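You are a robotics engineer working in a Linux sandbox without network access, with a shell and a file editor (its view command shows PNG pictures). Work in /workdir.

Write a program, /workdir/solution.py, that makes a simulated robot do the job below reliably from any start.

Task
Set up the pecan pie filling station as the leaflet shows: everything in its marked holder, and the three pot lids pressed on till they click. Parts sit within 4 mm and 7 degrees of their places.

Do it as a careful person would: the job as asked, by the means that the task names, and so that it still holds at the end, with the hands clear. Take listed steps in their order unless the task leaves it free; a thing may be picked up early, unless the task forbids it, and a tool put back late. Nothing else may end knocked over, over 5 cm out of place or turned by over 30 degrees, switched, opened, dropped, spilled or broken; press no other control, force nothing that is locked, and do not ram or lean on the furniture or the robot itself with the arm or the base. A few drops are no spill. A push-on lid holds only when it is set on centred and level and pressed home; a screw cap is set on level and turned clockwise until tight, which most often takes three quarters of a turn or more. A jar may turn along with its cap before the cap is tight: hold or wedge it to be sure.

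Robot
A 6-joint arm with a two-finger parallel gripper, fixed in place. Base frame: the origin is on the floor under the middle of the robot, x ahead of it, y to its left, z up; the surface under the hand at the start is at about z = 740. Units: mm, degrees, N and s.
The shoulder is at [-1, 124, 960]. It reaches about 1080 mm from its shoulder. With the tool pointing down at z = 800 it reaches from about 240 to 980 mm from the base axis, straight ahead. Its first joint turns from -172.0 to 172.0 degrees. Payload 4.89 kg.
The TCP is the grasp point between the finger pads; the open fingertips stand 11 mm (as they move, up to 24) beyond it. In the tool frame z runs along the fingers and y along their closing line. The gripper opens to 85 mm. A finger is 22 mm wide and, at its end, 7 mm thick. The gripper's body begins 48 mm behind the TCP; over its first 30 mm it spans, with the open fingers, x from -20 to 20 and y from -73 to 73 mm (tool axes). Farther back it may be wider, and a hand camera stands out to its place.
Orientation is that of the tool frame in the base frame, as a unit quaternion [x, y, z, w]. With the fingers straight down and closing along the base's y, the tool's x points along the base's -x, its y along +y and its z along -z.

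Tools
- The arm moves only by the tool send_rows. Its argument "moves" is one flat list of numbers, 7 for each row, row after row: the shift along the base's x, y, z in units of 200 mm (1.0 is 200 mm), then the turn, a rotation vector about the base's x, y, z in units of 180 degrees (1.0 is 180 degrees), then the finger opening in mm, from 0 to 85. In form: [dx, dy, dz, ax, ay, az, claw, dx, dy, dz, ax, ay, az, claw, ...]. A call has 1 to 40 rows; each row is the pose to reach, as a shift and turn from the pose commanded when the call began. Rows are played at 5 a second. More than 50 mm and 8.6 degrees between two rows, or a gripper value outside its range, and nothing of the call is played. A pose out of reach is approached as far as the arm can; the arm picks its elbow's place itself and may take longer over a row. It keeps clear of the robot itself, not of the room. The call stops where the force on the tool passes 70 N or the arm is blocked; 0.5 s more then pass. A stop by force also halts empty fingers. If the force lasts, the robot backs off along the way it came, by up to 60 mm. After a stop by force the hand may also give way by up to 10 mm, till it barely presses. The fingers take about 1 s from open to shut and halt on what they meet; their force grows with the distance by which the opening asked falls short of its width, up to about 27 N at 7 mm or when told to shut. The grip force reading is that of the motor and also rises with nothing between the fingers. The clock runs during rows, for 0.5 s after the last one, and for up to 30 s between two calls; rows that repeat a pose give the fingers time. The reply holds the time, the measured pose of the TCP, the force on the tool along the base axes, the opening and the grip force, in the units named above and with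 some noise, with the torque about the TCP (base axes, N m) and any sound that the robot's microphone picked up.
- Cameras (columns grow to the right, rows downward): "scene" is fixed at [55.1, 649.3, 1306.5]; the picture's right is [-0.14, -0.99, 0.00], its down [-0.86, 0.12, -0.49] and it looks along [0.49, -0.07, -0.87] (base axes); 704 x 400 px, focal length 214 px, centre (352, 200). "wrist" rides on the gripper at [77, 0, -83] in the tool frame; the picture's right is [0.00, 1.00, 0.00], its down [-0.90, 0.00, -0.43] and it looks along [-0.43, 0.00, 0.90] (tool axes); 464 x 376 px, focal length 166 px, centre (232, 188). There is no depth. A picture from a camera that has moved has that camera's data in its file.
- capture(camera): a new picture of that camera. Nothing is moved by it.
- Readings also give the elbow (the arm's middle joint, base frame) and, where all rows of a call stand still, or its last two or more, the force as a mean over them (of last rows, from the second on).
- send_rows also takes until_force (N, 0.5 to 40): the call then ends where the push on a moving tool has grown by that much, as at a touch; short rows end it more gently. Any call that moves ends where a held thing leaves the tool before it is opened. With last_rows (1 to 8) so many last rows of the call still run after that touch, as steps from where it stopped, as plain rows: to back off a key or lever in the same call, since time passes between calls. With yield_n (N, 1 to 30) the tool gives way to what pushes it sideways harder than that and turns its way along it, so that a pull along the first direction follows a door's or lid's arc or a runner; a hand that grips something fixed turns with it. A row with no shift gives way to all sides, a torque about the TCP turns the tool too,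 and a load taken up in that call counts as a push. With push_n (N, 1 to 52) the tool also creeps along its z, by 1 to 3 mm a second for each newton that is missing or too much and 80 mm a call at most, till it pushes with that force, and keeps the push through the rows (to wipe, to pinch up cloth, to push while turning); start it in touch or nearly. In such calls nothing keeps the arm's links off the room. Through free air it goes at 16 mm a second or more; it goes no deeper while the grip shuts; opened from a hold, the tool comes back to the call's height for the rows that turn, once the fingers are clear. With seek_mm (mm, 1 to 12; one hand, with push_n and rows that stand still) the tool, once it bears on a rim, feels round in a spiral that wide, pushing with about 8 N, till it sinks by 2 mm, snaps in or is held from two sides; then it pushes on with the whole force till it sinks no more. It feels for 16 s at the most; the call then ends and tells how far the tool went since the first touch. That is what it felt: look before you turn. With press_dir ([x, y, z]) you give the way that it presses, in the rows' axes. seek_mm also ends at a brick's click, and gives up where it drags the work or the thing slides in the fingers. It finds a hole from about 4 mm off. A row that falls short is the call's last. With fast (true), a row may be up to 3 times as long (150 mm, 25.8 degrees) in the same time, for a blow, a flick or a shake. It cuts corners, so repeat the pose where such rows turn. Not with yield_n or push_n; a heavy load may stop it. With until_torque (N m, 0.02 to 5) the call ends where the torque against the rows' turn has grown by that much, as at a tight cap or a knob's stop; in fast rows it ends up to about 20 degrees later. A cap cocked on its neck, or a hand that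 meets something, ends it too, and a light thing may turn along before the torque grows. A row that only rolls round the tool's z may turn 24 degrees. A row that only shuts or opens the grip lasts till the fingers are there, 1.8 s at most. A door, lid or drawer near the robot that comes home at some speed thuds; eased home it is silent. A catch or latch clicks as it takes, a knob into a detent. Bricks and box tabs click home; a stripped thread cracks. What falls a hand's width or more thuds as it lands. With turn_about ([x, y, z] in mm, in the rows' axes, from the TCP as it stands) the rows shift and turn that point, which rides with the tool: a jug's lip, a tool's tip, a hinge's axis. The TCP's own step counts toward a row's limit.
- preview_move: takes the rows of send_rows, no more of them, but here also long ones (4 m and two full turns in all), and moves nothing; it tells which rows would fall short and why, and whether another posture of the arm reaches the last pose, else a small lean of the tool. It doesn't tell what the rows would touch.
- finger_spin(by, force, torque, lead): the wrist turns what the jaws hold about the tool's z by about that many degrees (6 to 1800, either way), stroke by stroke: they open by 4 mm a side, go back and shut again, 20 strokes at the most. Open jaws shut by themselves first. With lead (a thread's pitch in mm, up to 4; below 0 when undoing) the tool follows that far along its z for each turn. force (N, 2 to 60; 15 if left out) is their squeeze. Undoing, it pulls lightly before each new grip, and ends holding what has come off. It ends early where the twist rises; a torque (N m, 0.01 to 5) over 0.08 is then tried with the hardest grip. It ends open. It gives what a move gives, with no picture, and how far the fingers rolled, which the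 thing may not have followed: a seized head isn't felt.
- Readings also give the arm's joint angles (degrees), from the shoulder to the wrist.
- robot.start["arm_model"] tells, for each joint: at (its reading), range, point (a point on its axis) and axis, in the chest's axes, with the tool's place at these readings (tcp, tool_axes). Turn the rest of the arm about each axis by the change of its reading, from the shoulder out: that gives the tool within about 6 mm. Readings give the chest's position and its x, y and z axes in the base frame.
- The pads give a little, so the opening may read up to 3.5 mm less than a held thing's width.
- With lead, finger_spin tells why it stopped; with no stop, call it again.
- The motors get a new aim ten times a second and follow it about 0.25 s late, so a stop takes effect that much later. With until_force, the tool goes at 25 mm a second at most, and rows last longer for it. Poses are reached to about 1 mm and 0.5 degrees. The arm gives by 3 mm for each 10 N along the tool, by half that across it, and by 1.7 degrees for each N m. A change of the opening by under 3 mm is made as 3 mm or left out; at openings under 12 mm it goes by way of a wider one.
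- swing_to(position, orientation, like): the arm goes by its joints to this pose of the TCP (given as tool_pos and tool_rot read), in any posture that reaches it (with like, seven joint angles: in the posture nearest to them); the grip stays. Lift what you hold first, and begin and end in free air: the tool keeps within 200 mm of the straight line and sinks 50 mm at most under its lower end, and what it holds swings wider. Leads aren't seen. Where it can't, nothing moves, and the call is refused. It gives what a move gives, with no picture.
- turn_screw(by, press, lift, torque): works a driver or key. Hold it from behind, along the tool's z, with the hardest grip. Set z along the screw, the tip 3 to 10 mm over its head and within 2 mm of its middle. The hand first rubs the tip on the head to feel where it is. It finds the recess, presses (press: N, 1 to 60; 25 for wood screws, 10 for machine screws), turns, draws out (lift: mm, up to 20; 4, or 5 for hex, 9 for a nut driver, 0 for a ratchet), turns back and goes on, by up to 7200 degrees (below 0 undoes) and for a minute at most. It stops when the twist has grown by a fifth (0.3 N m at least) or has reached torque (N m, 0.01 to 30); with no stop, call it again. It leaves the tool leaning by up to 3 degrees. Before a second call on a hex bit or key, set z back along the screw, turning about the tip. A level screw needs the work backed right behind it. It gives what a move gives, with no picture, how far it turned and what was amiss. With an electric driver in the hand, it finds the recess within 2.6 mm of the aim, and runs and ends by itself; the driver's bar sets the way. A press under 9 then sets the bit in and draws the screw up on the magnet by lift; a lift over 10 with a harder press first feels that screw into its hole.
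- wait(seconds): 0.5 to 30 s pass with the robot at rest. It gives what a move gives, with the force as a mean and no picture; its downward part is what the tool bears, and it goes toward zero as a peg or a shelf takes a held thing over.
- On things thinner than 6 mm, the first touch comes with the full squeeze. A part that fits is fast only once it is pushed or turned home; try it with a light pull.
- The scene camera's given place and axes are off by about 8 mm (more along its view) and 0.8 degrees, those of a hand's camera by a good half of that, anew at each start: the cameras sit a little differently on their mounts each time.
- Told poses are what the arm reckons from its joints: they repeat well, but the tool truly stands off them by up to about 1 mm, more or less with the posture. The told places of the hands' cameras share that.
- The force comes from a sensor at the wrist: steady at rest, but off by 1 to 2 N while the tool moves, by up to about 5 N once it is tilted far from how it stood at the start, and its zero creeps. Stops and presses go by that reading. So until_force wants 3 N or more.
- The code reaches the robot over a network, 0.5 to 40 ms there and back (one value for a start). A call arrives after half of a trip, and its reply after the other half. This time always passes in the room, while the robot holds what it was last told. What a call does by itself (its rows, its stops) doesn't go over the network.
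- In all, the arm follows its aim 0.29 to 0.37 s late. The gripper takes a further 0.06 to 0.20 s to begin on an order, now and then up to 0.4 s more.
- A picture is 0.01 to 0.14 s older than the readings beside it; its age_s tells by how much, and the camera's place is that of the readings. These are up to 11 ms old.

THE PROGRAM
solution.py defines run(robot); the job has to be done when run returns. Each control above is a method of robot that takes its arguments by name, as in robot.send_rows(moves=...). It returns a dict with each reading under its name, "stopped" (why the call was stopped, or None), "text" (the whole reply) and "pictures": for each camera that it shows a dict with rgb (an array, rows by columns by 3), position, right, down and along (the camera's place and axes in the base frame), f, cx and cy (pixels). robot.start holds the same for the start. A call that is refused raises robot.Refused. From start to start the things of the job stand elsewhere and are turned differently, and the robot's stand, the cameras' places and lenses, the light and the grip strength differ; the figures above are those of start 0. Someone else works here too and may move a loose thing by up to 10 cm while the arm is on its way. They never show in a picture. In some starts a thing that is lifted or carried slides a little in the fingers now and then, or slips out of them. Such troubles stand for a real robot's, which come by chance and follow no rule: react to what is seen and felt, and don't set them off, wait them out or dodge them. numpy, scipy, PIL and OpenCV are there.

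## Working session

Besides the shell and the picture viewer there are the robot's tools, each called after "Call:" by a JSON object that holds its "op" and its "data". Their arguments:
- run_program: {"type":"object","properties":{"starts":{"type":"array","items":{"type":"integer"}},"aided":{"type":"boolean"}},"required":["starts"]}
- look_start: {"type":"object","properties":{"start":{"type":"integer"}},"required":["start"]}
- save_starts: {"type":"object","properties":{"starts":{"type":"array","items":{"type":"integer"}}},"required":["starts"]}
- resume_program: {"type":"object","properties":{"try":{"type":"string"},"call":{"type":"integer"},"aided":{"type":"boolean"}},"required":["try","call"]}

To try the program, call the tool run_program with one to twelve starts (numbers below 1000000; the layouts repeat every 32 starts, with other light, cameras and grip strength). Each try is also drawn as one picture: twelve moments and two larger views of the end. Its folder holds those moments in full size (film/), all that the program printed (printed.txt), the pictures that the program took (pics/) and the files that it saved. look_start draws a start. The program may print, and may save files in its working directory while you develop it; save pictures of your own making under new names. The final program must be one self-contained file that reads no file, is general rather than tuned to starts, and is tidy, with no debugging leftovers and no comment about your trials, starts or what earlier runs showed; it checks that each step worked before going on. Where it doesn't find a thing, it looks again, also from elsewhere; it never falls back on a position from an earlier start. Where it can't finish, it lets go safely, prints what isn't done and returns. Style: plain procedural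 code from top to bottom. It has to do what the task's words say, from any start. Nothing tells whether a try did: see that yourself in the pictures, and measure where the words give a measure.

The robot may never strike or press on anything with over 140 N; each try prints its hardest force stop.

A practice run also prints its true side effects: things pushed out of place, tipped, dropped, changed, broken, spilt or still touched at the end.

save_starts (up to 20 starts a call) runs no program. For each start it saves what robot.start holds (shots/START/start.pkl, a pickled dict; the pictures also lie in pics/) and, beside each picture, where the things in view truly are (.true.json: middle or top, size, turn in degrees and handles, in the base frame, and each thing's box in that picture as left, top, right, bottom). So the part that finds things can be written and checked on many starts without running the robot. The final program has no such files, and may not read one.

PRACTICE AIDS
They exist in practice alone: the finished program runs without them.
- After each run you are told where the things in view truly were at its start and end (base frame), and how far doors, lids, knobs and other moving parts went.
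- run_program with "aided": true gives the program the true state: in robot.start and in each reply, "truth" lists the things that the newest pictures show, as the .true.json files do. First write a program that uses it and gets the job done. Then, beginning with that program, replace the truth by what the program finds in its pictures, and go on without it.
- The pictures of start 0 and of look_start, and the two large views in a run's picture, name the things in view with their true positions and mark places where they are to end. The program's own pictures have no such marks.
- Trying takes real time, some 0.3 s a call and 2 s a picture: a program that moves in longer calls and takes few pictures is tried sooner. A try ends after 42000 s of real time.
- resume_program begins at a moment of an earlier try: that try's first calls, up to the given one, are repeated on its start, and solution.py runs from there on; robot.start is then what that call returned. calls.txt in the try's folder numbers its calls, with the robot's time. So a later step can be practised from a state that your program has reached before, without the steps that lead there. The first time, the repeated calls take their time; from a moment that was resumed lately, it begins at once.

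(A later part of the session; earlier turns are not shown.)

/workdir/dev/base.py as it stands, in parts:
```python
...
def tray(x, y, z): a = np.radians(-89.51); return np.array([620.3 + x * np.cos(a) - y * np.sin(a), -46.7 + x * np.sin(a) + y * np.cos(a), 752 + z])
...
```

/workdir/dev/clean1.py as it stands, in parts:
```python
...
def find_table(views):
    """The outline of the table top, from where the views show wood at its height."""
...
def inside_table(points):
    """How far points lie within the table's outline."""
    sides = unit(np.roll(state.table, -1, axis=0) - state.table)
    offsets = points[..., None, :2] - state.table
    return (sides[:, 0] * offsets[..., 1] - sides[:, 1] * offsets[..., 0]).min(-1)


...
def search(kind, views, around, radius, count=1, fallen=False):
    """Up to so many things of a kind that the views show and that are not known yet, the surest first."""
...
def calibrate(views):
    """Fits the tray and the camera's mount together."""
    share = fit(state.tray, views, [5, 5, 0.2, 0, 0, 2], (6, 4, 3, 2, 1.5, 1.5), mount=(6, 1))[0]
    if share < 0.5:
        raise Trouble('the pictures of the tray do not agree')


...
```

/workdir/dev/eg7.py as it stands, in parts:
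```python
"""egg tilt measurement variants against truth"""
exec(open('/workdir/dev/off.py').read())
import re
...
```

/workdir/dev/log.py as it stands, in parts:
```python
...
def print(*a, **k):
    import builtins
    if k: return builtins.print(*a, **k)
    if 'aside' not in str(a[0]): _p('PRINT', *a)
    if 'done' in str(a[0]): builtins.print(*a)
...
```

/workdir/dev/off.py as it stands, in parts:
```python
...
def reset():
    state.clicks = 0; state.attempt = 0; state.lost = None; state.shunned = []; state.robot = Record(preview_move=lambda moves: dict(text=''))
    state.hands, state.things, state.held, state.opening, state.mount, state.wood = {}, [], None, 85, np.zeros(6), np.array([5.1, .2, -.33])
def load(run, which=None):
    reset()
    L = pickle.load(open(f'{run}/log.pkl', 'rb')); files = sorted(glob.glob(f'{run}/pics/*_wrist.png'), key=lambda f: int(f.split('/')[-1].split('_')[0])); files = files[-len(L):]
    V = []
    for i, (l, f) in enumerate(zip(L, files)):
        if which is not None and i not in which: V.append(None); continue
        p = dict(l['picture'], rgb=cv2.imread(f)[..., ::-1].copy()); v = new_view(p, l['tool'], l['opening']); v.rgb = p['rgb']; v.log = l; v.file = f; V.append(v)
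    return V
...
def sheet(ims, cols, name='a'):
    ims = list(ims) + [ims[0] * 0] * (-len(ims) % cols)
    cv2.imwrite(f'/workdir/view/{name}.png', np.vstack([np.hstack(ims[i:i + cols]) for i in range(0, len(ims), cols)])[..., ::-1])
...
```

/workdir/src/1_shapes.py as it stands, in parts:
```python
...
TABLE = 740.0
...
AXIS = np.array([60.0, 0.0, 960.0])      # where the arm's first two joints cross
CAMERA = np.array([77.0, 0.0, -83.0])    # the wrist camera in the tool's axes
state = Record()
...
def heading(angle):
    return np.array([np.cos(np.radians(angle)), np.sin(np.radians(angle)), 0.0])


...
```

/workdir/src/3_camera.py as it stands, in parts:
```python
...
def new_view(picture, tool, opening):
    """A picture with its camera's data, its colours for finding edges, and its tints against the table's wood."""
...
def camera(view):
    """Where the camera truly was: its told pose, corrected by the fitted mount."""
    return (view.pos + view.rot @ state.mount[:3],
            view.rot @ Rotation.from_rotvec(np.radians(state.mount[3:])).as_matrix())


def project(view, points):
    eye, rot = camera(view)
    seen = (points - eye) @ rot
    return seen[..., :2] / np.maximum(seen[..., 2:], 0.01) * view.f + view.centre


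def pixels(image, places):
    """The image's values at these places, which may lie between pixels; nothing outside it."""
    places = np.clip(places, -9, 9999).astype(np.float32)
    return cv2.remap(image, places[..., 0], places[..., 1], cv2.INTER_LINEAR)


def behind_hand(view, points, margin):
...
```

```bash
cd /workdir; cat src/5_handle.py src/6_run.py
```

```text
# ---------------------------------------------------------------- keeping track of the things

COUNTS = {'leaflet': 1, 'bowl': 1, 'lid': 3, 'chocolate': 1, 'pecans': 1, 'sugar': 1, 'syrup': 1, 'bourbon': 1,
          'whisk': 1, 'flat': 1, 'egg': 3}


def outward(point):
    return bearing(point - AXIS)


def copy_of(thing):
    return new_thing(thing.kind, thing.pos, thing.rot)


def lacking(kind):
    return COUNTS[kind] - sum(thing.kind == kind for thing in state.things)


def find_tray():
    """Looks over the table from high up, in one direction after another, till the tray is seen."""
    for direction, away in ((25, 600), (60, 600), (-15, 600), (40, 750), (0, 750), (100, 600), (-55, 600)):
        middle = np.r_[AXIS[:2], TABLE] + away * heading(direction)
        view = look(middle, 500, direction, 77, TABLE + 340)
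        state.table = find_table([view])
        found = search('tray', [view], middle, 650) if state.table is not None else []
        if found:
            state.tray = found[0]
            state.things.append(state.tray)
            return view
    raise Trouble('the tray was not found')


def round_tray(x, y):
    """A point of the table, x to the right of the tray's middle and y behind it, and the bearing of y."""
    back = state.tray.rot[:, 1] * np.sign(state.tray.rot[:, 1] @ (state.tray.pos - AXIS))
    return np.r_[state.tray.pos[:2], TABLE] + x * np.cross(back, UP) + y * back, bearing(back)


def look_round_tray(stations, reach, lowest):
    views = []
    for x, y, swerve, slope in stations:
        target, yaw = round_tray(x, y)
        views.append(look(target, reach, yaw + swerve, slope, lowest))
    return views


def calibrate(views):
    """Fits the tray and the camera's mount together."""
    share = fit(state.tray, views, [5, 5, 0.2, 0, 0, 2], (6, 4, 3, 2, 1.5, 1.5), mount=(6, 1))[0]
    if share < 0.5:
        raise Trouble('the pictures of the tray do not agree')


def take_stock():
    """Finds the tray, calibrates the camera on it and finds everything else; what is on the tray goes with it."""
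    kept, state.things, former = [thing for thing in state.things if thing.place], [], state.tray
    move(line(state.aim, lifted(state.aim, max(state.aim[0][2], TABLE + 360))))
    views = [find_tray()]
    views += look_round_tray([(450, 100, 0, 65), (400, -120, -60, 77), (170, -100, 50, 77), (-170, -100, -50, 77),
                              (-420, -150, 60, 77), (-400, 50, 0, 65)], 430, TABLE + 310)
    calibrate(views)
    state.table = find_table(views)
    for thing in kept:
        spin = state.tray.rot @ former.rot.T
        thing.pos, thing.rot = state.tray.pos + spin @ (thing.pos - former.pos), spin @ thing.rot
    state.things += kept
    for kind in filter(lacking, COUNTS):
        state.things += search(kind, views, state.tray.pos, 800, lacking(kind))
    lowest = TABLE + (310 if lacking('leaflet') else 190)
    views += look_round_tray([(-40, -20, 80, 65), (0, -20, 0, 45), (40, -20, -80, 65), (0, -40, 0, 88)], 300, lowest)
    calibrate(views)
    for thing in others(state.tray, *kept):
        settle(thing, views, (2, 1.5))
    if any(lacking(kind) for kind in COUNTS):
        search_table()
    return True


def search_table():
    """Looks over the whole table again, from closer by, for whatever is not known."""
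    for swerve in (-40, 40):
        views = look_round_tray([(x, y, swerve * np.sign(y), 70) for x, y in
                                 ((-500, -180), (-450, 120), (-200, -180), (0, 40), (250, -180), (300, 150),
                                  (550, 100), (520, -180))], 330, TABLE + (310 if lacking('leaflet') else 210))
        for kind in COUNTS:
            if lacking(kind):
                state.things += search(kind, views, state.tray.pos, 850, lacking(kind), kind not in FIXTURES)
        if not any(lacking(kind) for kind in COUNTS if kind != 'flat'):
            return


def find_again(thing):
    """Forgets where a thing was and looks for it round there, then on the whole table."""
    state.things = others(thing)
    around = np.r_[middle_of(thing)[:2], TABLE]
    rise(min(TABLE + 210, state.aim[0][2] + 80))
    views = [look(around, 310, outward(around) + swerve, slope, TABLE + 200)
             for swerve, slope in ((0, 55), (60, 70), (-60, 70))]
    for one in others(state.tray):
        if not one.place and not in_place(one, views):
            state.things = others(one)
            state.things += search(one.kind, views, one.pos, 200, 1, one.kind not in FIXTURES)
    state.things += search(thing.kind, views, around, 260, 1, True)
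    if any(lacking(kind) for kind in COUNTS if kind not in FIXTURES):
        search_table()


def in_place(thing, views):
    """False if the views have a thing's place well in sight and do not show it there."""
    trial = copy_of(thing)
    share, length, _ = fit(trial, views, [1.5, 1.5, 0.5, 0, 0, 0], (2, 1.5), itself=thing)
    return length < 40 or share > 0.3


def line_up(view, mark, itself):
    """Shifts a view till it agrees with a mark, which takes out the arm's error in that posture."""
    trial = copy_of(mark)
    fit(trial, [view], [1, 1, 1, 0, 0, 0], (5, 3, 2, 1.5), itself=itself)
    view.pos = view.pos + mark.pos - trial.pos


def fit_in_holder(thing, views):
    """Fits a thing against the tray; an egg against its cup, where it may lean any way."""
    trials, seat, mark = [copy_of(thing)], seat_of(thing.place), state.tray
    if thing.kind == 'egg':
        mark = new_thing('cup', seat.pos - mark.rot @ MODELS['cup'][0].at, mark.rot)
        for angle, tilt in product(range(0, 360, 60), (7, 20)):
            rot = turn(heading(angle + 90), tilt)
            trials.append(new_thing('egg', seat.pos + 2.6 * heading(angle) + 28.6 * (UP - rot[:, 2]), rot))
    best_fit(thing, trials, views, ANY_WAY, (7, 4, 2.5))
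    for view in views:
        line_up(view, mark, state.tray)
    for _ in range(3 if thing.kind == 'egg' else 0):
        fit(thing, views, ANY_WAY, (5, 3, 2, 1.5))
        for view in views:
            line_up(view, thing, thing)


def look_closely(thing):
    """Fits a thing in full from low views on several sides. Returns whether they show it."""
    middle, reach = middle_of(thing), 135 if thing.kind == 'egg' else 115 + 1.3 * MODELS[thing.kind][0].span
    sides = [(outward(middle) - 45, 45), (outward(middle) + 45, 35)]
    if tilt_of(thing) > 45:
        across = outward(middle) + (bearing(thing.rot[:, 2]) - outward(middle) + 180) % 180 - 90
        sides = [(across + 50 * np.sign(wrap(outward(middle) - across)), 65), (across, 35)]
    elif thing.kind == 'egg':
        sides, reach = [(outward(middle) + swerve, 25) for swerve in (-55, 0, 55)], 68 if thing.place else reach
    views = []
    for yaw, slope in sides:
        try:
            views.append(look(middle, reach, yaw, slope, subject=thing, taken=views))
        except Trouble:
            if len(views) < 2:
                raise
    if thing.place:
        fit_in_holder(thing, views)
    else:
        settle(thing, views, (6, 4, 2.5, 1.5))
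    share = fit(thing, views, ANY_WAY, (5, 3, 2, 1.5, 1.5))[0]
    thing.measured = share > (0.65 if thing.kind == 'egg' else 0.35)
    return thing.measured


# ---------------------------------------------------------------- choosing how to grip

def grip(height, width, depth, pitch=0, side=0.0, spin=0, cost=0.0):
    """A pose of the tool in a thing's axes, with the point at this height so deep between the fingertips."""
    rot = pointing_down(0, pitch) @ turn(UP, spin)
    return Record(pos=UP * height - rot @ [side, 0, fingertip(width) - depth], rot=rot, width=width, cost=cost)


def leaning(height, width, depth, pitches):
    return [grip(height, width, depth, pitch, cost=abs(pitch) / 3) for pitch in pitches]


GRIPS = {
    'bowl': [Record(pos=np.array([0, 81.5, 76]), rot=turn([1, 0, 0], -13) @ pointing_down(yaw), width=4.3, cost=0)
             for yaw in (0, 180)],
    'egg': [grip(25, 42.5, 8.5)] + [grip(25, 42.5, 7, pitch, 4.5 * np.sign(pitch), cost=2 + abs(pitch - 42) / 30)
                                    for pitch in (20, 35, 43, 50, 58, -35, -45, -55, -63)],
    'syrup': leaning(126, 23.6, 17, (0, 15, -15, 30)) + leaning(68, 48, 13, (45, -45, 55, -55)),
    'bourbon': leaning(103, 23, 17, (0, 15, -15, 30)) + leaning(52, 33.5, 9, (45, -45, 55, -55)),
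    'lid': [grip(8, 58.3, 6)] + [grip(9.5, 58.3, 4.5, pitch, 4.5 * np.sign(pitch), cost=6 + abs(pitch) / 6)
                                 for pitch in (14, -14, 28, -28, 42, -42)],
    'whisk': [grip(height, 21, 9, pitch, cost=abs(pitch - 58) / 5 + abs(height - 75) / 10)
              for height in (62, 75) for pitch in (56, 62, 68)],
    **{kind: leaning(58, 53.6, 12, (0, 15, -15, 30, 45, -45, 55, -55)) for kind in POTS}}

# Grips across a lying thing, or even along an egg, good only for taking it out of an awkward spot.
ACROSS = (60, 80, 100, 120, -60, -80, -100, -120)
FREEING = {'syrup': leaning(55, 48, 12, ACROSS), 'bourbon': leaning(45, 33.5, 8, ACROSS),
           'whisk': leaning(75, 21, 7, ACROSS), **{kind: leaning(42, 53.6, 12, ACROSS) for kind in POTS},
           'egg': [grip(25 + 3 * abs(y), np.hypot(42.5 * x, 57 * y), 7, pitch, spin=spin, cost=4 * abs(y))
                   for pitch in ACROSS[:4] for spin in range(-180, 180, 30) for x, y, _ in [heading(spin)]]}


def tool_poses(pos, rot, held):
    """The tool's poses for one grip, all round a thing's axis."""
    base = axes(rot[:, 2], -UP if between(rot[:, 2], UP) > 20 else heading(0))
    poses = [(pos + r @ held.pos, r @ held.rot) for r in (base @ turn(UP, roll) for roll in range(0, 360, 15))]
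    return [pose for pose in poses if between(pose[1][:, 2], -UP) < 70]


def roominess(poses, opening, things):
    """A score for each pose by the room at it and on the ways in and out; very low where there is none."""
    loose = [thing for thing in things if thing is not state.tray]
    gaps = np.full((2, len(poses)), 12.0)
    for back, up in ((0, 0), (20, 0), (45, 0), (75, 0), (0, 25), (0, 60)):
        able = np.flatnonzero(gaps.min(0) > -1)
        moved = [(poses[i][0] - back * poses[i][1][:, 2] + up * UP, poses[i][1]) for i in able]
        for row, group in zip(gaps, (loose, [state.tray])):
            row[able] = np.minimum(row[able], clearance(moved, opening, group, limit=12))
    scores = np.where(gaps.min(0) > -1, 6 * np.sqrt(np.maximum(gaps[0], 0)) + 2 * np.clip(gaps[1], -1, 4), -999)
    for i in np.flatnonzero(scores > -999):
        pos, rot = poses[i]
        failed = sum(np.linalg.norm(pos - p) < 90 and np.trace(rot.T @ r) > 2.9 for p, r in state.shunned)
        scores[i] -= posture(pos, rot).strain + 12 * min(failed, 3)
    return scores


def best_setting(thing, seat, held, coming):
    """The score and the pose of the best way to set a thing on a seat, turning little from the pose it comes from."""
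    poses = tool_poses(seat.pos, seat.rot, held)
    scores = roominess(poses, release_opening(held), others(thing, seat.on))
    scores -= [between(rot[:, 0], coming[:, 0]) / 60 + between(rot[:, 2], -UP) / 30 for _, rot in poses]
    return (scores.max(), poses[scores.argmax()]) if poses else (-999, None)


def release_opening(held):
    return held.width + (9 if held.width > 10 else 24)


def plan(thing, seat, grips):
    """The best grip that can both take a thing and set it on the seat, with the pose and opening to take it."""
    best = None
    for held in grips:
        poses = tool_poses(thing.pos, thing.rot, held)
        options = []
        for gap, cost in ((15, 0), (8, 5)) if held.width > 10 else ((32, 0),):
            scores = roominess(poses, held.width + gap, others(thing)) - cost
            options += [(score - between(pose[1][:, 0], state.aim[1][:, 0]) / 60 - abs(pose[1][2, 1]) * 12, pose, gap)
                        for score, pose in zip(scores, poses) if score > -99]
        if options:
            score, pose, gap = max(options, key=lambda option: option[0])
            if best is None or score - held.cost + 29 > best.score:
                score += best_setting(thing, seat, held, pose[1])[0] - held.cost
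                if score > -99 and (best is None or score > best.score):
                    best = Record(score=score, grip=held, pose=pose, opening=held.width + gap)
    return best


def spare_seats(thing, tilt):
    """Yields free places on the table near a thing, where it can be set down at this tilt for a while."""
    lines, around = np.arange(-450.0, 451, 30), thing.pos
    spots = np.stack(np.meshgrid(around[0] + lines, around[1] + lines, [TABLE]), -1).reshape(-1, 3)
    room = np.minimum(distance(spots + 10 * UP, others(thing), 150), inside_table(spots)) - MODELS[thing.kind][0].span
    away = np.hypot(*(spots - AXIS)[:, :2].T)
    scores = np.minimum(room, 70) - np.hypot(*(spots - around)[:, :2].T) / 10
    scores[(room < 25) | (away < 380) | (away > 880)] = -999
    while scores.max() > -999:
        spot = spots[scores.argmax()]
        scores[np.hypot(*(spots - spot)[:, :2].T) < 70] = -999
        for swerve in (180, 120, 240) if tilt else (0,):
            trial = new_thing(thing.kind, spot, turn(UP, outward(spot) + swerve) @ turn([0, 1, 0], tilt))
            trial.pos += np.r_[(spot - middle_of(trial))[:2], TABLE - skin(trial)[:, 2].min()]
            if min(distance(skin(trial), others(thing), 30).min(), inside_table(skin(trial)).min()) > 20:
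                yield Record(pos=trial.pos, rot=trial.rot, rim=0.0, on=None, place=None)


def seat_of(place):
    """Where a thing belongs: in a holder of the tray or, for a lid, on the pot in it."""
    if place in HOLDERS:
        holder = HOLDERS[place]
        return Record(pos=state.tray.pos + state.tray.rot @ holder.at, rot=np.eye(3), rim=holder.profile[:, 1].max(),
                      on=None, place=place)
    below = placed(place.split()[0])
    if below is None:
        raise Trouble('its pot is not in place')
    return Record(pos=below.pos + 76 * below.rot[:, 2], rot=np.eye(3), rim=8.0, on=below, place=place)


def placed(place):
    return next((thing for thing in state.things if thing.place == place), None)


# ---------------------------------------------------------------- taking a thing and setting it down

def creep(by, force):
    """Moves slowly till the tool is pushed back. Returns whether it was."""
    stopped = play(line(state.aim, (state.aim[0] + by, state.aim[1]), step=3), until_force=force)
    if stopped and 'as was asked' not in stopped:
        raise Trouble('the arm was stopped: ' + stopped)
    return bool(stopped)


def ease_to(pos, rot):
    move(line(state.aim, (pos, rot), step=15, angle=5))


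def still_there(thing, view):
    """Whether a view from just above shows a thing where it is thought to be; takes over a small shift."""
    tries = []
    for start in [0 * UP] + [away * heading(angle) for away in (7, 15) for angle in range(0, 360, 45)]:
        trial = new_thing(thing.kind, thing.pos + start, thing.rot)
        tries.append((fit(trial, [view], [2, 2, 0, 0, 0, 0], (6, 4, 2.5, 1.5), itself=thing)[0], trial.pos))
        if tries[0][0] > 0.65:
            break
    share, pos = max(tries, key=lambda one: one[0])
    if share < 0.4 or np.linalg.norm(pos - thing.pos) > 5:
        return False
    thing.pos = pos
    return True


def grasp(thing, way):
    """Grips a thing as planned. Returns False if it was not there."""
    pos, rot = way.pose
    tips = pos + (fingertip(way.opening) * rot[:, 2] + 11 * np.outer([-1, 1], rot[:, 0]))
    top = skin(thing)[:, 2].max() if thing.kind != 'whisk' else pos[2]
    back = np.clip((top + 12 - tips[:, 2].min()) / -rot[2, 2], 30, 75)
    travel((pos - back * rot[:, 2], rot))
    set_fingers(way.opening)
    before = thing.pos
    if not still_there(thing, take_view()):
        return False
    pos = pos + thing.pos - before
    ease_to(pos - back * rot[:, 2], rot)
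    if creep(back * rot[:, 2], 6):
        state.shunned.append(way.pose)
        shift(-np.linalg.norm(state.aim[0] - pos + back * rot[:, 2]) * rot[:, 2])
        return False
    set_fingers(way.grip.width - 5 if thing.kind == 'egg' else 0)
    if abs(state.reply['opening'] - way.grip.width) > (2.2 if thing.kind == 'bowl' else 3.3):
        state.shunned.append(way.pose)
        set_fingers(way.opening)
        shift(-back * rot[:, 2])
        return False
    pos, rot = state.tool
    between_fingers = (thing.pos - pos) @ rot
    if thing.kind != 'bowl':
        between_fingers[1] = -(way.grip.pos @ way.grip.rot)[1]
    state.held, state.in_hand, state.width = thing, (between_fingers, rot.T @ thing.rot), state.reply['opening']
    thing.place, thing.measured = None, False
    return True


def held_grip():
    """The grip as it truly is."""
    pos, rot = state.in_hand
    return Record(pos=-pos @ rot, rot=rot.T, width=state.width)


def look_in_hand(view):
    """Fits the held thing. One picture shows depth badly, so the pose from the grasp yields only to a clear slide."""
    thing, (pos, rot) = state.held, state.tool
    frame, pivot = axes(thing.rot[:, 2], np.cross(rot[:, 1], thing.rot[:, 2])), pos + 12 * rot[:, 2]
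    firm = {'bowl': [2, 1, 2, 5, 3, 1], 'egg': [2, 0.5, 2, 0.5, 0.5, 0.5]}.get(thing.kind, [0.2, 0.5, 2, 0.5, 0.15, 0])
    best = unmoved = copy_of(thing)
    best_share = fit(unmoved, [view], firm, (5, 3, 2.5, 2), frame, pivot, itself=thing)[0] + 0.12
    if best_share < 0.85:
        for slide, freedom in product((3, 7, 12, 17, 22, 28), (firm, np.maximum(firm, [2, 0, 2, 0, 2, 0]))):
            trial = new_thing(thing.kind, thing.pos - slide * UP, thing.rot)
            share = fit(trial, [view], freedom, (8, 5, 3, 2.5, 2), frame, pivot, itself=thing)[0]
            if share > max(best_share, 0.55) and np.linalg.norm(trial.pos - unmoved.pos) > 4.5:
                best, best_share = trial, share + 0.02
    thing.pos, thing.rot = best.pos, best.rot
    state.in_hand = (thing.pos - pos) @ rot, rot.T @ thing.rot
    return best_share


def seen_seat(seat, view):
    """The seat's middle as this view has it, which takes out the arm's own error in this posture."""
    if not seat.place:
        return seat.pos
    tray = copy_of(state.tray)
    share, length, _ = fit(tray, [view], [0.15, 0.15, 0.08, 0, 0, 0], (4, 2.5, 1.5), itself=state.tray)
    if length > 200 and share < 0.3:
        state.lost = state.tray
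        raise Trouble('the tray is not where it was')
    return seat.pos + tray.pos - state.tray.pos


def set_down(seat):
    """Carries the held thing over its seat, lines it up by a picture and lowers it till it stands.

    If it lands on the holder's rim, it is pushed harder, and then tried nearer to and farther from the camera."""
    thing = state.held
    for attempt, nudge in enumerate((0, 0, -1.7, 1.7, -3.4, 3.4)):
        if attempt == 0 or between(thing.rot[:, 2], seat.rot[:, 2]) > 8:
            score, pose = best_setting(thing, seat, held_grip(), state.aim[1])
            if score < -99:
                raise Trouble('there is no room for the hand at its place')
            travel((pose[0] + UP * (seat.rim + 14), pose[1]))
        view = take_view()
        look_in_hand(view)
        if between(thing.rot[:, 2], seat.rot[:, 2]) > 8:
            continue
        foot = seen_seat(seat, view) + nudge * heading(bearing(seat.pos - view.pos))
        righting = swing(thing.rot[:, 2], seat.rot[:, 2])
        pos, rot = foot + righting @ (state.tool[0] - thing.pos), righting @ state.tool[1]
        ease_to(pos + UP * (seat.rim + 5), rot)
        touched = creep(-UP * (seat.rim + 21), 3.5 if thing.kind == 'egg' else 9 if attempt else 5)
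        above = state.tool[0][2] - pos[2]
        if touched and above < max(3.0, min(seat.rim - 3, 6)):
            return
        shift(UP * (seat.rim + 14 - above), 9)
    raise Trouble('it does not go into its place')


def let_go():
    """Opens the fingers and draws them off the thing, backwards if there is room, or else upwards."""
    thing, held = state.held, held_grip()
    state.held = None
    set_fingers(release_opening(held))
    pos, rot = state.aim
    back, up = (line(state.aim, (pos + 60 * way, rot), step=12) for way in (-rot[:, 2], UP))
    room_back, room_up = (clearance(way, state.opening, others(thing)).min() for way in (back, up))
    move(back if room_back >= min(0, room_up) and within_reach(back) else up)


def stand_up(side):
    """Turns the egg that was just gripped in its cup about its middle, till it leans only a little to that side.

    An egg cannot balance, so it goes on resting against the same spot of the cup's wall."""
    egg, (pos, rot) = state.held, state.tool
    middle, pushed = middle_of(egg), pos + rot @ state.in_hand[0] - egg.pos
    egg.rot = swing(egg.rot[:, 2], 25 * egg.rot[:, 2] + pushed) @ egg.rot
    state.in_hand = (egg.pos - pos) @ rot, rot.T @ egg.rot
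    righting = swing(egg.rot[:, 2], turn(np.cross(UP, side), 3.6) @ UP)
    pos, rot = middle + righting @ (pos - middle_of(egg)), righting @ rot
    ease_to(pos + 1.5 * UP, rot)
    for _ in range(5):
        ease_to(pos + 0.2 * UP, rot)
        if np.hypot(*(middle_of(egg) - middle)[:2]) < 0.3:
            break


def press_lid(lid):
    """Presses on a lid with the fingertips, harder and harder, till it snaps on."""
    poses = [(lid.pos + UP * (17 + fingertip(24)), pointing_down(yaw)) for yaw in range(0, 360, 15)]
    scores = roominess(poses, 24, others(lid)) - [between(rot[:, 0], state.aim[1][:, 0]) / 20 for _, rot in poses]
    pos, rot = poses[scores.argmax()]
    travel((pos + 20 * UP, rot))
    set_fingers(24)
    ease_to(pos, rot)
    unloaded = state.reply['wrist_force'][2]
    while not state.clicks and state.reply['wrist_force'][2] - unloaded < 52 and pos[2] - state.aim[0][2] < 36:
        shift(-3 * UP, 0.8)
    play(line(state.aim, (pos, rot), step=6))
    shift(15 * UP)
    return state.clicks > 0


# ---------------------------------------------------------------- the job

STEPS = [('bowl', 'bowl'), ('egg', 'egg 3'), ('egg', 'egg 2'), ('egg', 'egg 1'), ('syrup', 'syrup'),
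         ('bourbon', 'bourbon'), ('sugar', 'sugar'), ('pecans', 'pecans'), ('chocolate', 'chocolate'),
         ('lid', 'sugar lid'), ('lid', 'pecans lid'), ('lid', 'chocolate lid'), ('whisk', 'whisk')]


def offset_of(thing):
    return middle_of(thing) - seat_of(thing.place).pos - UP * MODELS[thing.kind][0].middle[2]


def sits_well(thing, slack):
    """Measures a thing in its place from several sides. With little slack, an egg also has to be likely to stay so.

    An egg whose foot stands beside the line of its lean may roll round its cup and then lean more."""
    if not look_closely(thing):
        state.lost = thing
        return False
    off, tilt = offset_of(thing), tilt_of(thing)
    print(f'{thing.place}: {np.hypot(*off[:2]):.1f} mm aside, {off[2]:.1f} mm high, {tilt:.1f} degrees')
    beside = abs((thing.pos - seat_of(thing.place).pos) @ heading(bearing(thing.rot[:, 2]) + 90))
    upright = tilt + 2 * (1 - slack) * beside < 5 + 1.2 * slack if thing.kind == 'egg' else tilt < 4
    return upright and np.linalg.norm(off) < 3.6


def choose(kind, place):
    """The thing for a place: the one that is there already, or else the one that lies freest."""
    for searched in (False, True):
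        things = [thing for thing in state.things if thing.kind == kind and thing.place in (place, None)]
        there = [thing for thing in things if np.linalg.norm(thing.pos - seat_of(place).pos) < 40]
        if things:
            return max(there or things, key=lambda thing: distance(skin(thing), others(thing), 40).min())
        if not searched:
            search_table()
    raise Trouble('it was not found')


def resting_tilt(thing):
    return max(SEARCH[thing.kind][2]) if thing.kind in ('egg', 'whisk') or tilt_of(thing) > 45 else 0


def plan_by_way_of_table(thing, place):
    """A free spot from which a thing can be taken to its place, and how to get it there."""
    for seat in islice(spare_seats(thing, resting_tilt(thing)), 12):
        state.things = others(thing)
        onward = plan(new_thing(thing.kind, seat.pos, seat.rot), seat_of(place), GRIPS[thing.kind])
        state.things.append(thing)
        way = onward and plan(thing, seat, FREEING[thing.kind] if resting_tilt(thing) else GRIPS[thing.kind])
        if way:
            return seat, way
    raise Trouble('there is no way to grip it')


def try_step(kind, place):
    """One attempt to put a thing in its place. Returns whether it sits there as it should."""
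    thing, seat = choose(kind, place), seat_of(place)
    slack = np.clip((state.attempt - 5) / 12, 0, 1)
    if thing.place and not thing.measured and kind != 'lid':
        return sits_well(thing, slack)
    if not thing.place and (kind in ('egg', 'whisk') or tilt_of(thing) > 3) and not look_closely(thing):
        state.lost = thing
        return False
    lean = offset_of(thing) if thing.place and kind == 'egg' else None
    leans_in_cup = lean is not None and np.linalg.norm(lean) < 4 and tilt_of(thing) < 20
    way = plan(thing, seat, GRIPS[kind])
    if way is None:
        leans_in_cup = False
        seat, way = plan_by_way_of_table(thing, place)
    if not grasp(thing, way):
        state.lost = thing
        return False
    state.clicks = 0
    if leans_in_cup:
        stand_up(lean)
    else:
        shift(UP * 25, 9)
        set_down(seat)
    let_go()
    thing.place = seat.place
    return bool(thing.place) and (press_lid(thing) if kind == 'lid' else sits_well(thing, slack))


def put_aside():
    """Sets the held thing on a free spot of the table; an egg may be left to roll over there."""
    thing = state.held
    for tilt in (98, 60, 25) if thing.kind == 'egg' else (0, resting_tilt(thing)) if thing.kind != 'whisk' else (86,):
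        for seat in islice(spare_seats(thing, tilt), 9):
            if best_setting(thing, seat, held_grip(), state.aim[1])[0] > -99:
                set_down(seat)
                let_go()
                state.lost = state.lost or thing
                return
    raise Trouble('there is no free spot for what the hand holds')


def recover():
    """After a mishap: sets down what is still held, and looks for what was lost."""
    if state.held:
        put_aside()
    thing, state.lost = state.lost, None
    if thing and thing is state.tray:
        take_stock()
    elif thing:
        find_again(thing)


def persist(name, attempts, action, *arguments):
    """Repeats an action till it works. Returns whether it did."""
    state.shunned = []
    for state.attempt in range(attempts):
        try:
            recover()
            if action(*arguments):
                return True
        except (Trouble, state.robot.Refused) as trouble:
            print(f'{name}: {trouble}')
    return False


def inspect(done, slack):
    """Looks at the station again and strikes off what has moved since it was set down, as an egg may."""
    views = look_round_tray([(-60, -20, 50, 55), (60, -20, -50, 55)], 300, TABLE + 260)
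    for kind, place in STEPS:
        thing = placed(place)
        if place in done and kind != 'lid':
            if not (thing and (kind != 'egg' and in_place(thing, views) or sits_well(thing, slack))):
                done.remove(place)
    return True


def work_through(steps, done, slack):
    """Does these steps in their order, looks the result over and mends what is amiss."""
    for _ in range(3):
        for kind, place in steps:
            if place not in done and (kind != 'lid' or place.split()[0] in done):
                if persist(place, 20 if kind == 'egg' else 8, try_step, kind, place):
                    done.add(place)
        persist('looking it over', 2, inspect, done, slack)
        if len(done) == len(steps):
            return


def finish():
    """Lowers what is still held till it rests, lets go of it and parks the hand high above the tray."""
    if state.held:
        creep(UP * (TABLE - 5 - skin(state.held)[:, 2].min()), 5)
        let_go()
    if state.tray:
        front, yaw = round_tray(0, -90)
        travel(lifted((front, pointing_down(yaw)), TABLE + 360))


def run(robot):
    state.robot, state.hands, state.things, state.tray, state.held, state.lost = robot, {}, [], None, None, None
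    state.mount, state.wood, state.opening, state.clicks = np.zeros(6), np.array([5.1, 0.2, -0.33]), 85, 0
    note(robot.start)
    state.aim = state.tool
    done = set()
    if persist('looking round', 3, take_stock):
        work_through(STEPS[:4], done, 0.6)
        work_through(STEPS, done, 1)
    try:
        finish()
    except (Trouble, robot.Refused) as trouble:
        print(f'taking the hand away: {trouble}')
    undone = [place for _, place in STEPS if place not in done]
    print('not done: ' + ', '.join(undone) if undone else 'done')
```

```bash
cd /workdir; sed -n 118,175p src/2_arm.py; ls runs/032_start1045 | head; ls runs/032_start1045/film; head -c 1500 runs/032_start1045/printed.txt; echo; head -60 runs/032_start1045/calls.txt | cut -c1-160; cat dev/off.py
```

```text
def play(poses, opening=None, **options):
    """Sends the tool through the poses. Returns why it was stopped, or None."""
    state.opening = state.opening if opening is None else opening
    for first in range(0, len(poses), 40):
        batch = poses[first:first + 40]
        note(state.robot.send_rows(moves=rows_for(batch), **options))
        stopped = state.reply['stopped'] or ('a pose was out of reach' if 'out of reach' in state.reply['text'] else '')
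        # Rows count from the last pose commanded, so the readings keep small errors from adding up.
        error = state.tool[0] - batch[-1][0]
        at_rest = len(batch) > 1 and batch[-1] is batch[-2] and np.linalg.norm(error) < 3
        state.aim = state.tool if stopped else (batch[-1][0] + 0.4 * at_rest * error, batch[-1][1])
        if state.held and ('left the tool' in stopped or state.reply['opening'] < state.opening + 1.2):
            state.lost, state.held = state.held, None
            raise Trouble('it slipped out of the fingers')
        if stopped:
            return stopped
    return None


def move(poses):
    stopped = play(poses + poses[-1:])
    if stopped:
        raise Trouble('the arm was stopped: ' + stopped)


def shift(by, step=20.0):
    move(line(state.aim, (state.aim[0] + by, state.aim[1]), step=step))


def rise(height):
    """Goes straight up to a height, as far as the arm can."""
    pos, rot = state.aim
    if height > pos[2]:
        move(list(takewhile(lambda pose: posture(*pose), line(state.aim, (np.r_[pos[:2], height], rot), step=20))))


def set_fingers(opening):
    if opening != state.opening and play([state.aim] * 2, opening):
        raise Trouble('the fingers were stopped')


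def others(*but):
    return [thing for thing in state.things if not any(thing is one for one in but)]


def load_points():
    return (skin(state.held) - state.tool[0]) @ state.tool[1] if state.held else None


def lifted(pose, height):
    """A pose raised to a height, and drawn in or out as far as the arm needs for that."""
    pos, rot = pose
    out = heading(bearing(pos - AXIS))
    for by in (0, -20, 20, -45, 45, -80, 80, -130, 130):
        above = np.r_[pos[:2], height] + by * out
        if posture(above, rot) and posture(above + 0.3 * by * out, rot):
            return above, rot
calls.txt
film
film.png
pics
printed.txt
solution.py
00_0s.png
01_188s.png
02_570s.png
03_1269s.png
04_1996s.png
05_3065s.png
06_4672s.png
07_5797s.png
08_7158s.png
09_8837s.png
10_11450s.png
11_13930s.png
bowl: 1.1 mm aside, -1.1 mm high, 0.1 degrees
egg 3: 2.5 mm aside, -1.0 mm high, 8.6 degrees
egg 3: 2.6 mm aside, -1.0 mm high, 7.3 degrees
egg 3: 2.9 mm aside, -1.0 mm high, 7.7 degrees
egg 3: 2.8 mm aside, -0.9 mm high, 5.0 degrees
egg 3: 2.5 mm aside, -0.9 mm high, 4.4 degrees
egg 3: 2.9 mm aside, -1.0 mm high, 6.7 degrees
egg 3: 2.7 mm aside, -0.8 mm high, 3.8 degrees
egg 2: 2.6 mm aside, -0.8 mm high, 5.6 degrees
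egg 2: 2.4 mm aside, -0.8 mm high, 3.5 degrees
egg 2: 2.5 mm aside, -0.8 mm high, 4.0 degrees
egg 2: 2.5 mm aside, -0.8 mm high, 3.6 degrees
egg 1: it was not found
egg 1: it was not found
egg 1: it was not found
egg 1: it was not found
egg 1: it was not found
egg 1: it was not found
egg 1: it was not found
egg 1: it was not found
egg 1: it was not found
egg 1: it was not found
egg 1: it was not found
egg 1: it was not found
egg 1: it was not found
egg 1: it was not found
egg 1: it was not found
egg 1: it was not found
egg 1: it was not found
egg 1: it was not found
egg 1: it was not found
egg 1: it was not found
egg 3: 2.7 mm aside, -0.9 mm high, 4.2 degrees
egg 2: 2.5 mm aside, -0.8 mm high, 3.6 degrees
egg 1: it was not found
egg 1: it was not found
egg 1: it was not found
egg 1: it was not found
egg 1: it was not found
egg 1: it was not found
egg 1: it was not found
egg 1: it was not found
egg 1: it was not found
egg 1: it was not found
egg 1: it was not found
egg 1: it was not found
egg 1: it was not found
egg 1: it was not found
egg 1: it was not found
egg
1 1.3 s send_rows
2 1.3 s preview_move
3 3.0 s send_rows
4 3.0 s capture
5 10.3 s preview_move
6 15.0 s send_rows
7 15.0 s capture
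8 15.0 s preview_move
9 17.5 s send_rows
10 17.5 s capture
11 17.6 s preview_move
12 21.2 s send_rows
13 21.2 s capture
14 21.3 s preview_move
15 24.8 s send_rows
16 24.8 s capture
17 24.9 s preview_move
18 28.5 s send_rows
19 28.5 s capture
20 28.6 s preview_move
21 31.1 s send_rows
22 31.1 s capture
23 61.1 s preview_move
24 64.0 s send_rows
25 64.0 s capture
26 64.0 s preview_move
27 66.9 s send_rows
28 66.9 s capture
29 66.9 s preview_move
30 69.8 s send_rows
31 69.8 s capture
32 69.9 s preview_move
33 73.3 s send_rows
34 73.3 s capture
35 76.5 s preview_move
36 80.4 s send_rows
37 80.4 s capture
38 80.4 s preview_move
39 83.3 s send_rows
40 83.3 s capture
41 83.3 s preview_move
42 86.2 s send_rows
43 86.2 s capture
44 86.3 s preview_move
45 89.1 s send_rows
46 89.1 s capture
47 89.2 s preview_move
48 92.1 s send_rows
49 92.1 s capture
50 92.2 s preview_move
51 95.0 s send_rows
52 95.0 s capture
53 95.1 s preview_move
54 97.2 s send_rows
55 97.2 s capture
56 97.2 s preview_move
57 100.1 s send_rows
58 100.1 s capture
59 130.1 s preview_move
60 138.0 s send_rows
"""offline helpers"""
import glob, pickle, sys, os, json, time
os.environ['OMP_NUM_THREADS'] = '1'
exec(''.join(open(f).read() for f in sorted(glob.glob('/workdir/src/*.py'))))
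np.set_printoptions(suppress=True, linewidth=200, precision=2)
NAMES = dict(tray='tray', leaflet='leaflet', flat='egg flat', bowl='bowl', egg='brown egg', syrup='syrup', bourbon='bourbon', sugar='sugar', pecans='pecan pot', chocolate='chocolate', lid='lid', whisk='whisk')
def reset():
    state.clicks = 0; state.attempt = 0; state.lost = None; state.shunned = []; state.robot = Record(preview_move=lambda moves: dict(text=''))
    state.hands, state.things, state.held, state.opening, state.mount, state.wood = {}, [], None, 85, np.zeros(6), np.array([5.1, .2, -.33])
def load(run, which=None):
    reset()
    L = pickle.load(open(f'{run}/log.pkl', 'rb')); files = sorted(glob.glob(f'{run}/pics/*_wrist.png'), key=lambda f: int(f.split('/')[-1].split('_')[0])); files = files[-len(L):]
    V = []
    for i, (l, f) in enumerate(zip(L, files)):
        if which is not None and i not in which: V.append(None); continue
        p = dict(l['picture'], rgb=cv2.imread(f)[..., ::-1].copy()); v = new_view(p, l['tool'], l['opening']); v.rgb = p['rgb']; v.log = l; v.file = f; V.append(v)
    return V
def truth0(run):
    s = int(run.rstrip('/').split('start')[1]) % 32
    T = json.load(open(f'/workdir/shots/{s}/pics/000_scene.true.json'))['things'] + json.load(open(f'/workdir/shots/{s}/pics/000_wrist.true.json'))['things']
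    for l in pickle.load(open(f'{run}/log.pkl', 'rb'))[:7]: T += l['truth'] or []
    out = []
    for t in T:
        if not any(t['name'] == o['name'] and np.linalg.norm(np.subtract(t['centre'], o['centre'])) < 25 for o in out): out.append(t)
    return out
def restore(v):
    state.things = [new_thing(k, p, r) for k, p, r, *_ in v.log['things']]; state.mount = v.log['mount']; state.tool = v.tool; state.held = None
    for t, l in zip(state.things, v.log['things']):
        t.place = l[3]
        if l[4]: state.held = t
def draw(v, things, s=2, crop=None):
    im = cv2.resize(v.rgb, None, fx=s, fy=s, interpolation=cv2.INTER_CUBIC)
    for t in things:
        for u in project(v, outline(t, v)[0]): cv2.circle(im, tuple(np.round((u + .5) * s - .5).astype(int)), 1, (0, 255, 255), -1)
    if crop is not None:
        c = (project(v, middle_of(things[0])) + .5) * s; im = cv2.warpAffine(im, np.array([[1, 0, round(crop / 2 - c[0])], [0, 1, round(crop / 2 - c[1])]], float), (crop, crop))
    return im
def sheet(ims, cols, name='a'):
    ims = list(ims) + [ims[0] * 0] * (-len(ims) % cols)
    cv2.imwrite(f'/workdir/view/{name}.png', np.vstack([np.hstack(ims[i:i + cols]) for i in range(0, len(ims), cols)])[..., ::-1])
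def load_old(run):
    reset(); V = []
    for tag, r in pickle.load(open(run + '/log.pkl', 'rb')):
        p = r['pictures'].get('wrist')
        if p is None: continue
        v = new_view(p, (np.array(r['tool_pos']), Rotation.from_quat(r['tool_rot']).as_matrix()), r['opening']); v.rgb = p['rgb']; v.tag = tag; v.truth = r['truth']; V.append(v)
    state.mount = np.load('/workdir/dev/tray2.npy')[:6]
    return V
def nearest(V, t, n):
    s = [(np.linalg.norm(camera(v)[0] - middle_of(t)), i) for i, v in enumerate(V) if (np.abs(project(v, middle_of(t)) - [232, 130]) < [190, 100]).all()]
    return [V[i] for _, i in sorted(s)[:n]]
def resume(run, i):
    V = load(run, [i]); v = V[i]; restore(v); state.tray = state.things[0]; state.table = v.log['table']; state.aim = v.tool; state.opening = v.opening; state.reply = dict(opening=v.opening)
    if state.held: t = state.held; state.width = v.opening; state.in_hand = (t.pos - v.tool[0]) @ v.tool[1], v.tool[1].T @ t.rot
    return v
def show(pose):
    a = posture(*pose); return f"{pose[0].round()} tilt {between(pose[1][:,2],-UP):.0f} toward {wrap(bearing(pose[1][:,2])-outward(pose[0])):.0f} yaw {wrap(yaw_of(pose[1])-outward(pose[0])):.0f} roll {a and round(a.roll)}"
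```

View /workdir/runs/032_start1045/film.png

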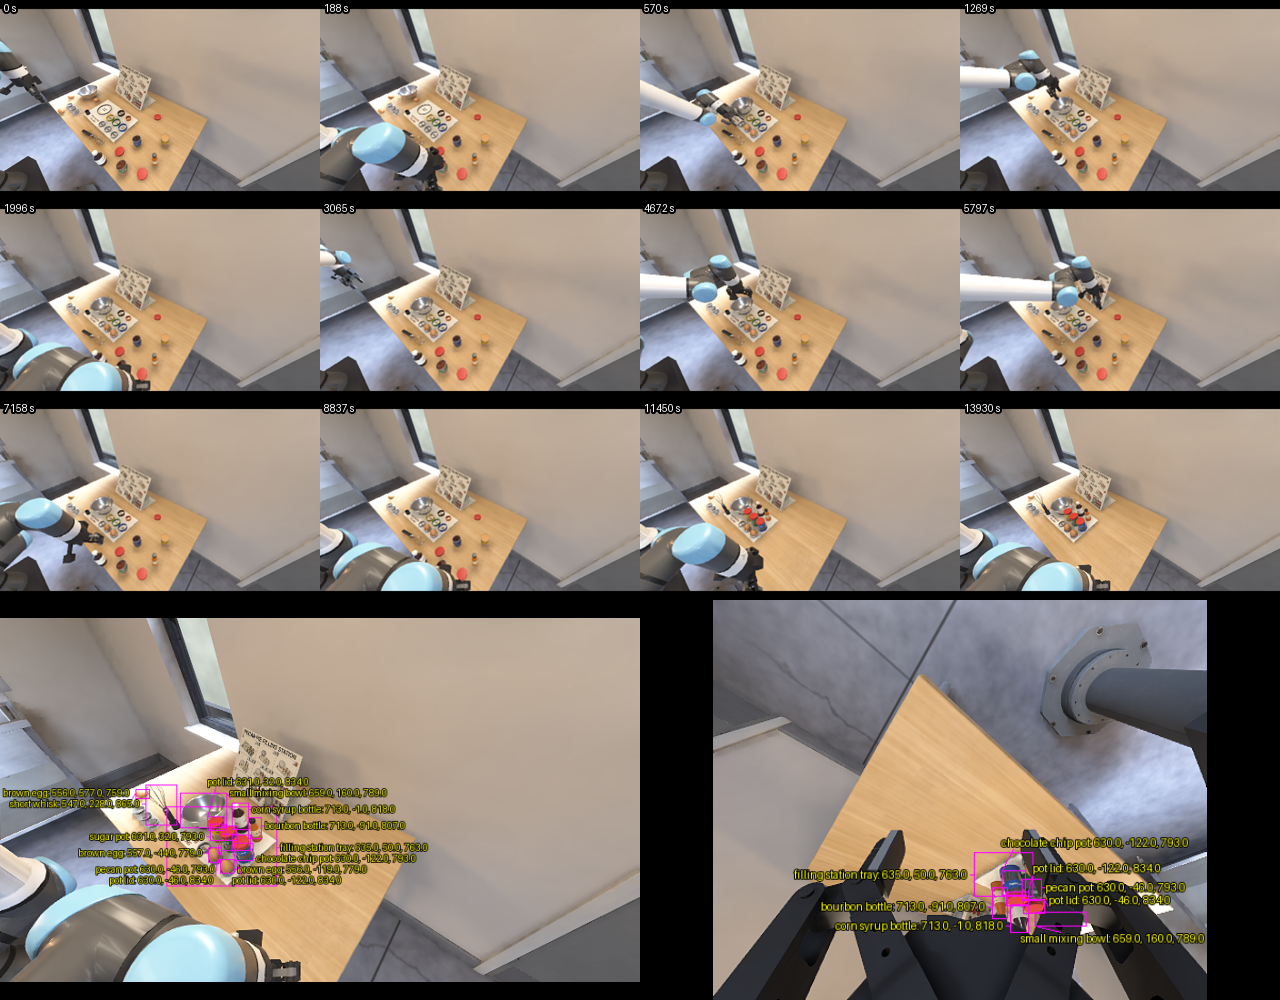

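```bash
cd /workdir; cat >> dev/off.py <<'EOF'
def load_clean(run, nums=None, count=None, opening=85):
    """views from an unlogged run: tool pose from the camera's told place"""
    reset(); V = []
    files = sorted(glob.glob(f'{run}/pics/*_wrist.png'), key=lambda f: int(f.split('/')[-1].split('_')[0]))[1:]
    if count: files = files[:count]
    if nums is not None: files = [files[i] for i in nums]
    C = np.column_stack([[0, 1, 0], [-np.cos(np.radians(25.5)), 0, -np.sin(np.radians(25.5))], [-np.sin(np.radians(25.5)), 0, np.cos(np.radians(25.5))]])
    for f in files:
        p = json.load(open(f[:-4] + '.json')); p['rgb'] = cv2.imread(f)[..., ::-1].copy()
        R = np.column_stack([p[n] for n in ('right', 'down', 'along')]) @ C.T
        R = Rotation.from_matrix(R).as_matrix()
        v = new_view(p, (np.array(p['position']) - R @ CAMERA, R), opening); v.rgb = p['rgb']; v.file = f; V.append(v)
    return V
EOF
cat > dev/x1.py <<'EOF'
exec(open('/workdir/dev/off.py').read())
V = load_clean('/workdir/runs/032_start1045', count=27)
state.tool = V[0].tool
state.table = find_table(V[:1]); print(state.table)
middle = np.r_[AXIS[:2], TABLE] + 600 * heading(25)
state.tray = search('tray', V[:1], middle, 650)[0]; state.things = [state.tray]
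calibrate(V[:7]); state.table = find_table(V[:7]); print(state.table, state.tray.pos, state.mount)
egg = np.array([556, 577, 759.])
print('inside', inside_table(egg))
ims = []
for i, v in enumerate(V):
    u = project(v, egg)
    ok = (u > 0).all() and (u < [464, 376]).all()
    if ok:
        print(i, u, behind_hand(v, egg[None], 3), np.linalg.norm(camera(v)[0] - egg).round(), pixels(v.tints, u[None, None])[0, 0], v.rgb[int(u[1]), int(u[0])])
        im = v.rgb.copy()
        P = project(v, np.c_[np.vstack([np.linspace(a, b, 60) for a, b in zip(state.table, np.roll(state.table, 1, 0))]), np.full(240, TABLE)])
        for p in P:
            if abs(p).max() < 2000: cv2.circle(im, tuple(p.round().astype(int)), 1, (0, 255, 0), -1)
        cv2.circle(im, tuple(u.round().astype(int)), 22, (255, 0, 255), 1); cv2.putText(im, str(i), (5, 20), 0, .7, (255, 255, 0), 2)
        ims.append(im)
sheet(ims[:12], 3)
pickle.dump((state.tray.pos, state.tray.rot, state.mount, state.table), open('/tmp/x1.pkl', 'wb'))
EOF
python dev/x1.py
```

```text
[[ 392.56  490.85]
 [ 404.45 -389.4 ]
 [1101.89 -379.97]
 [1090.    500.27]]
[[ 400.  510.]
 [ 400. -590.]
 [1100. -590.]
 [1100.  510.]] [635.02  49.77 751.64] [-3.62  0.15 -9.49 -0.15  0.4   0.37]
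inside -67.00018310546865
0 [330.99 181.28] [False] 610.0 [ 0.38 -0.17  0.19] [219 216 185]
3 [341.18 290.08] [ True] 878.0 [-1.28 -0.23  0.4 ] [23 26 29]
4 [364.85  10.54] [False] 502.0 [ 0.47 -0.08  0.08] [221 199 160]
5 [228.55 196.97] [False] 467.0 [ 0.44 -0.14  0.14] [222 217 186]
6 [292.95  95.11] [False] 403.0 [ 0.48 -0.08  0.1 ] [201 183 149]
7 [273.85 278.76] [ True] 671.0 [ 0.28 -0.04  0.1 ] [195 164 125]
11 [211.98 193.86] [False] 376.0 [ 0.32 -0.01  0.03] [235 200 155]
13 [302.7 261.4] [ True] 515.0 [-0.9  -0.05  0.13] [58 49 40]
15 [361.93 284.52] [ True] 942.0 [-1.27 -0.18  0.31] [26 27 27]
18 [388.29 300.23] [ True] 1196.0 [-1.48 -0.16  0.3 ] [21 21 21]
19 [272.02 181.47] [False] 364.0 [0.3  0.05 0.02] [198 159 122]
20 [355.03  92.82] [False] 347.0 [ 0.55 -0.09  0.1 ] [218 197 157]
21 [452.2   70.31] [False] 430.0 [ 0.23  0.06 -0.01] [182 144 108]
22 [401.73 233.81] [False] 685.0 [ 0.2  -0.03  0.07] [194 157 116]
```

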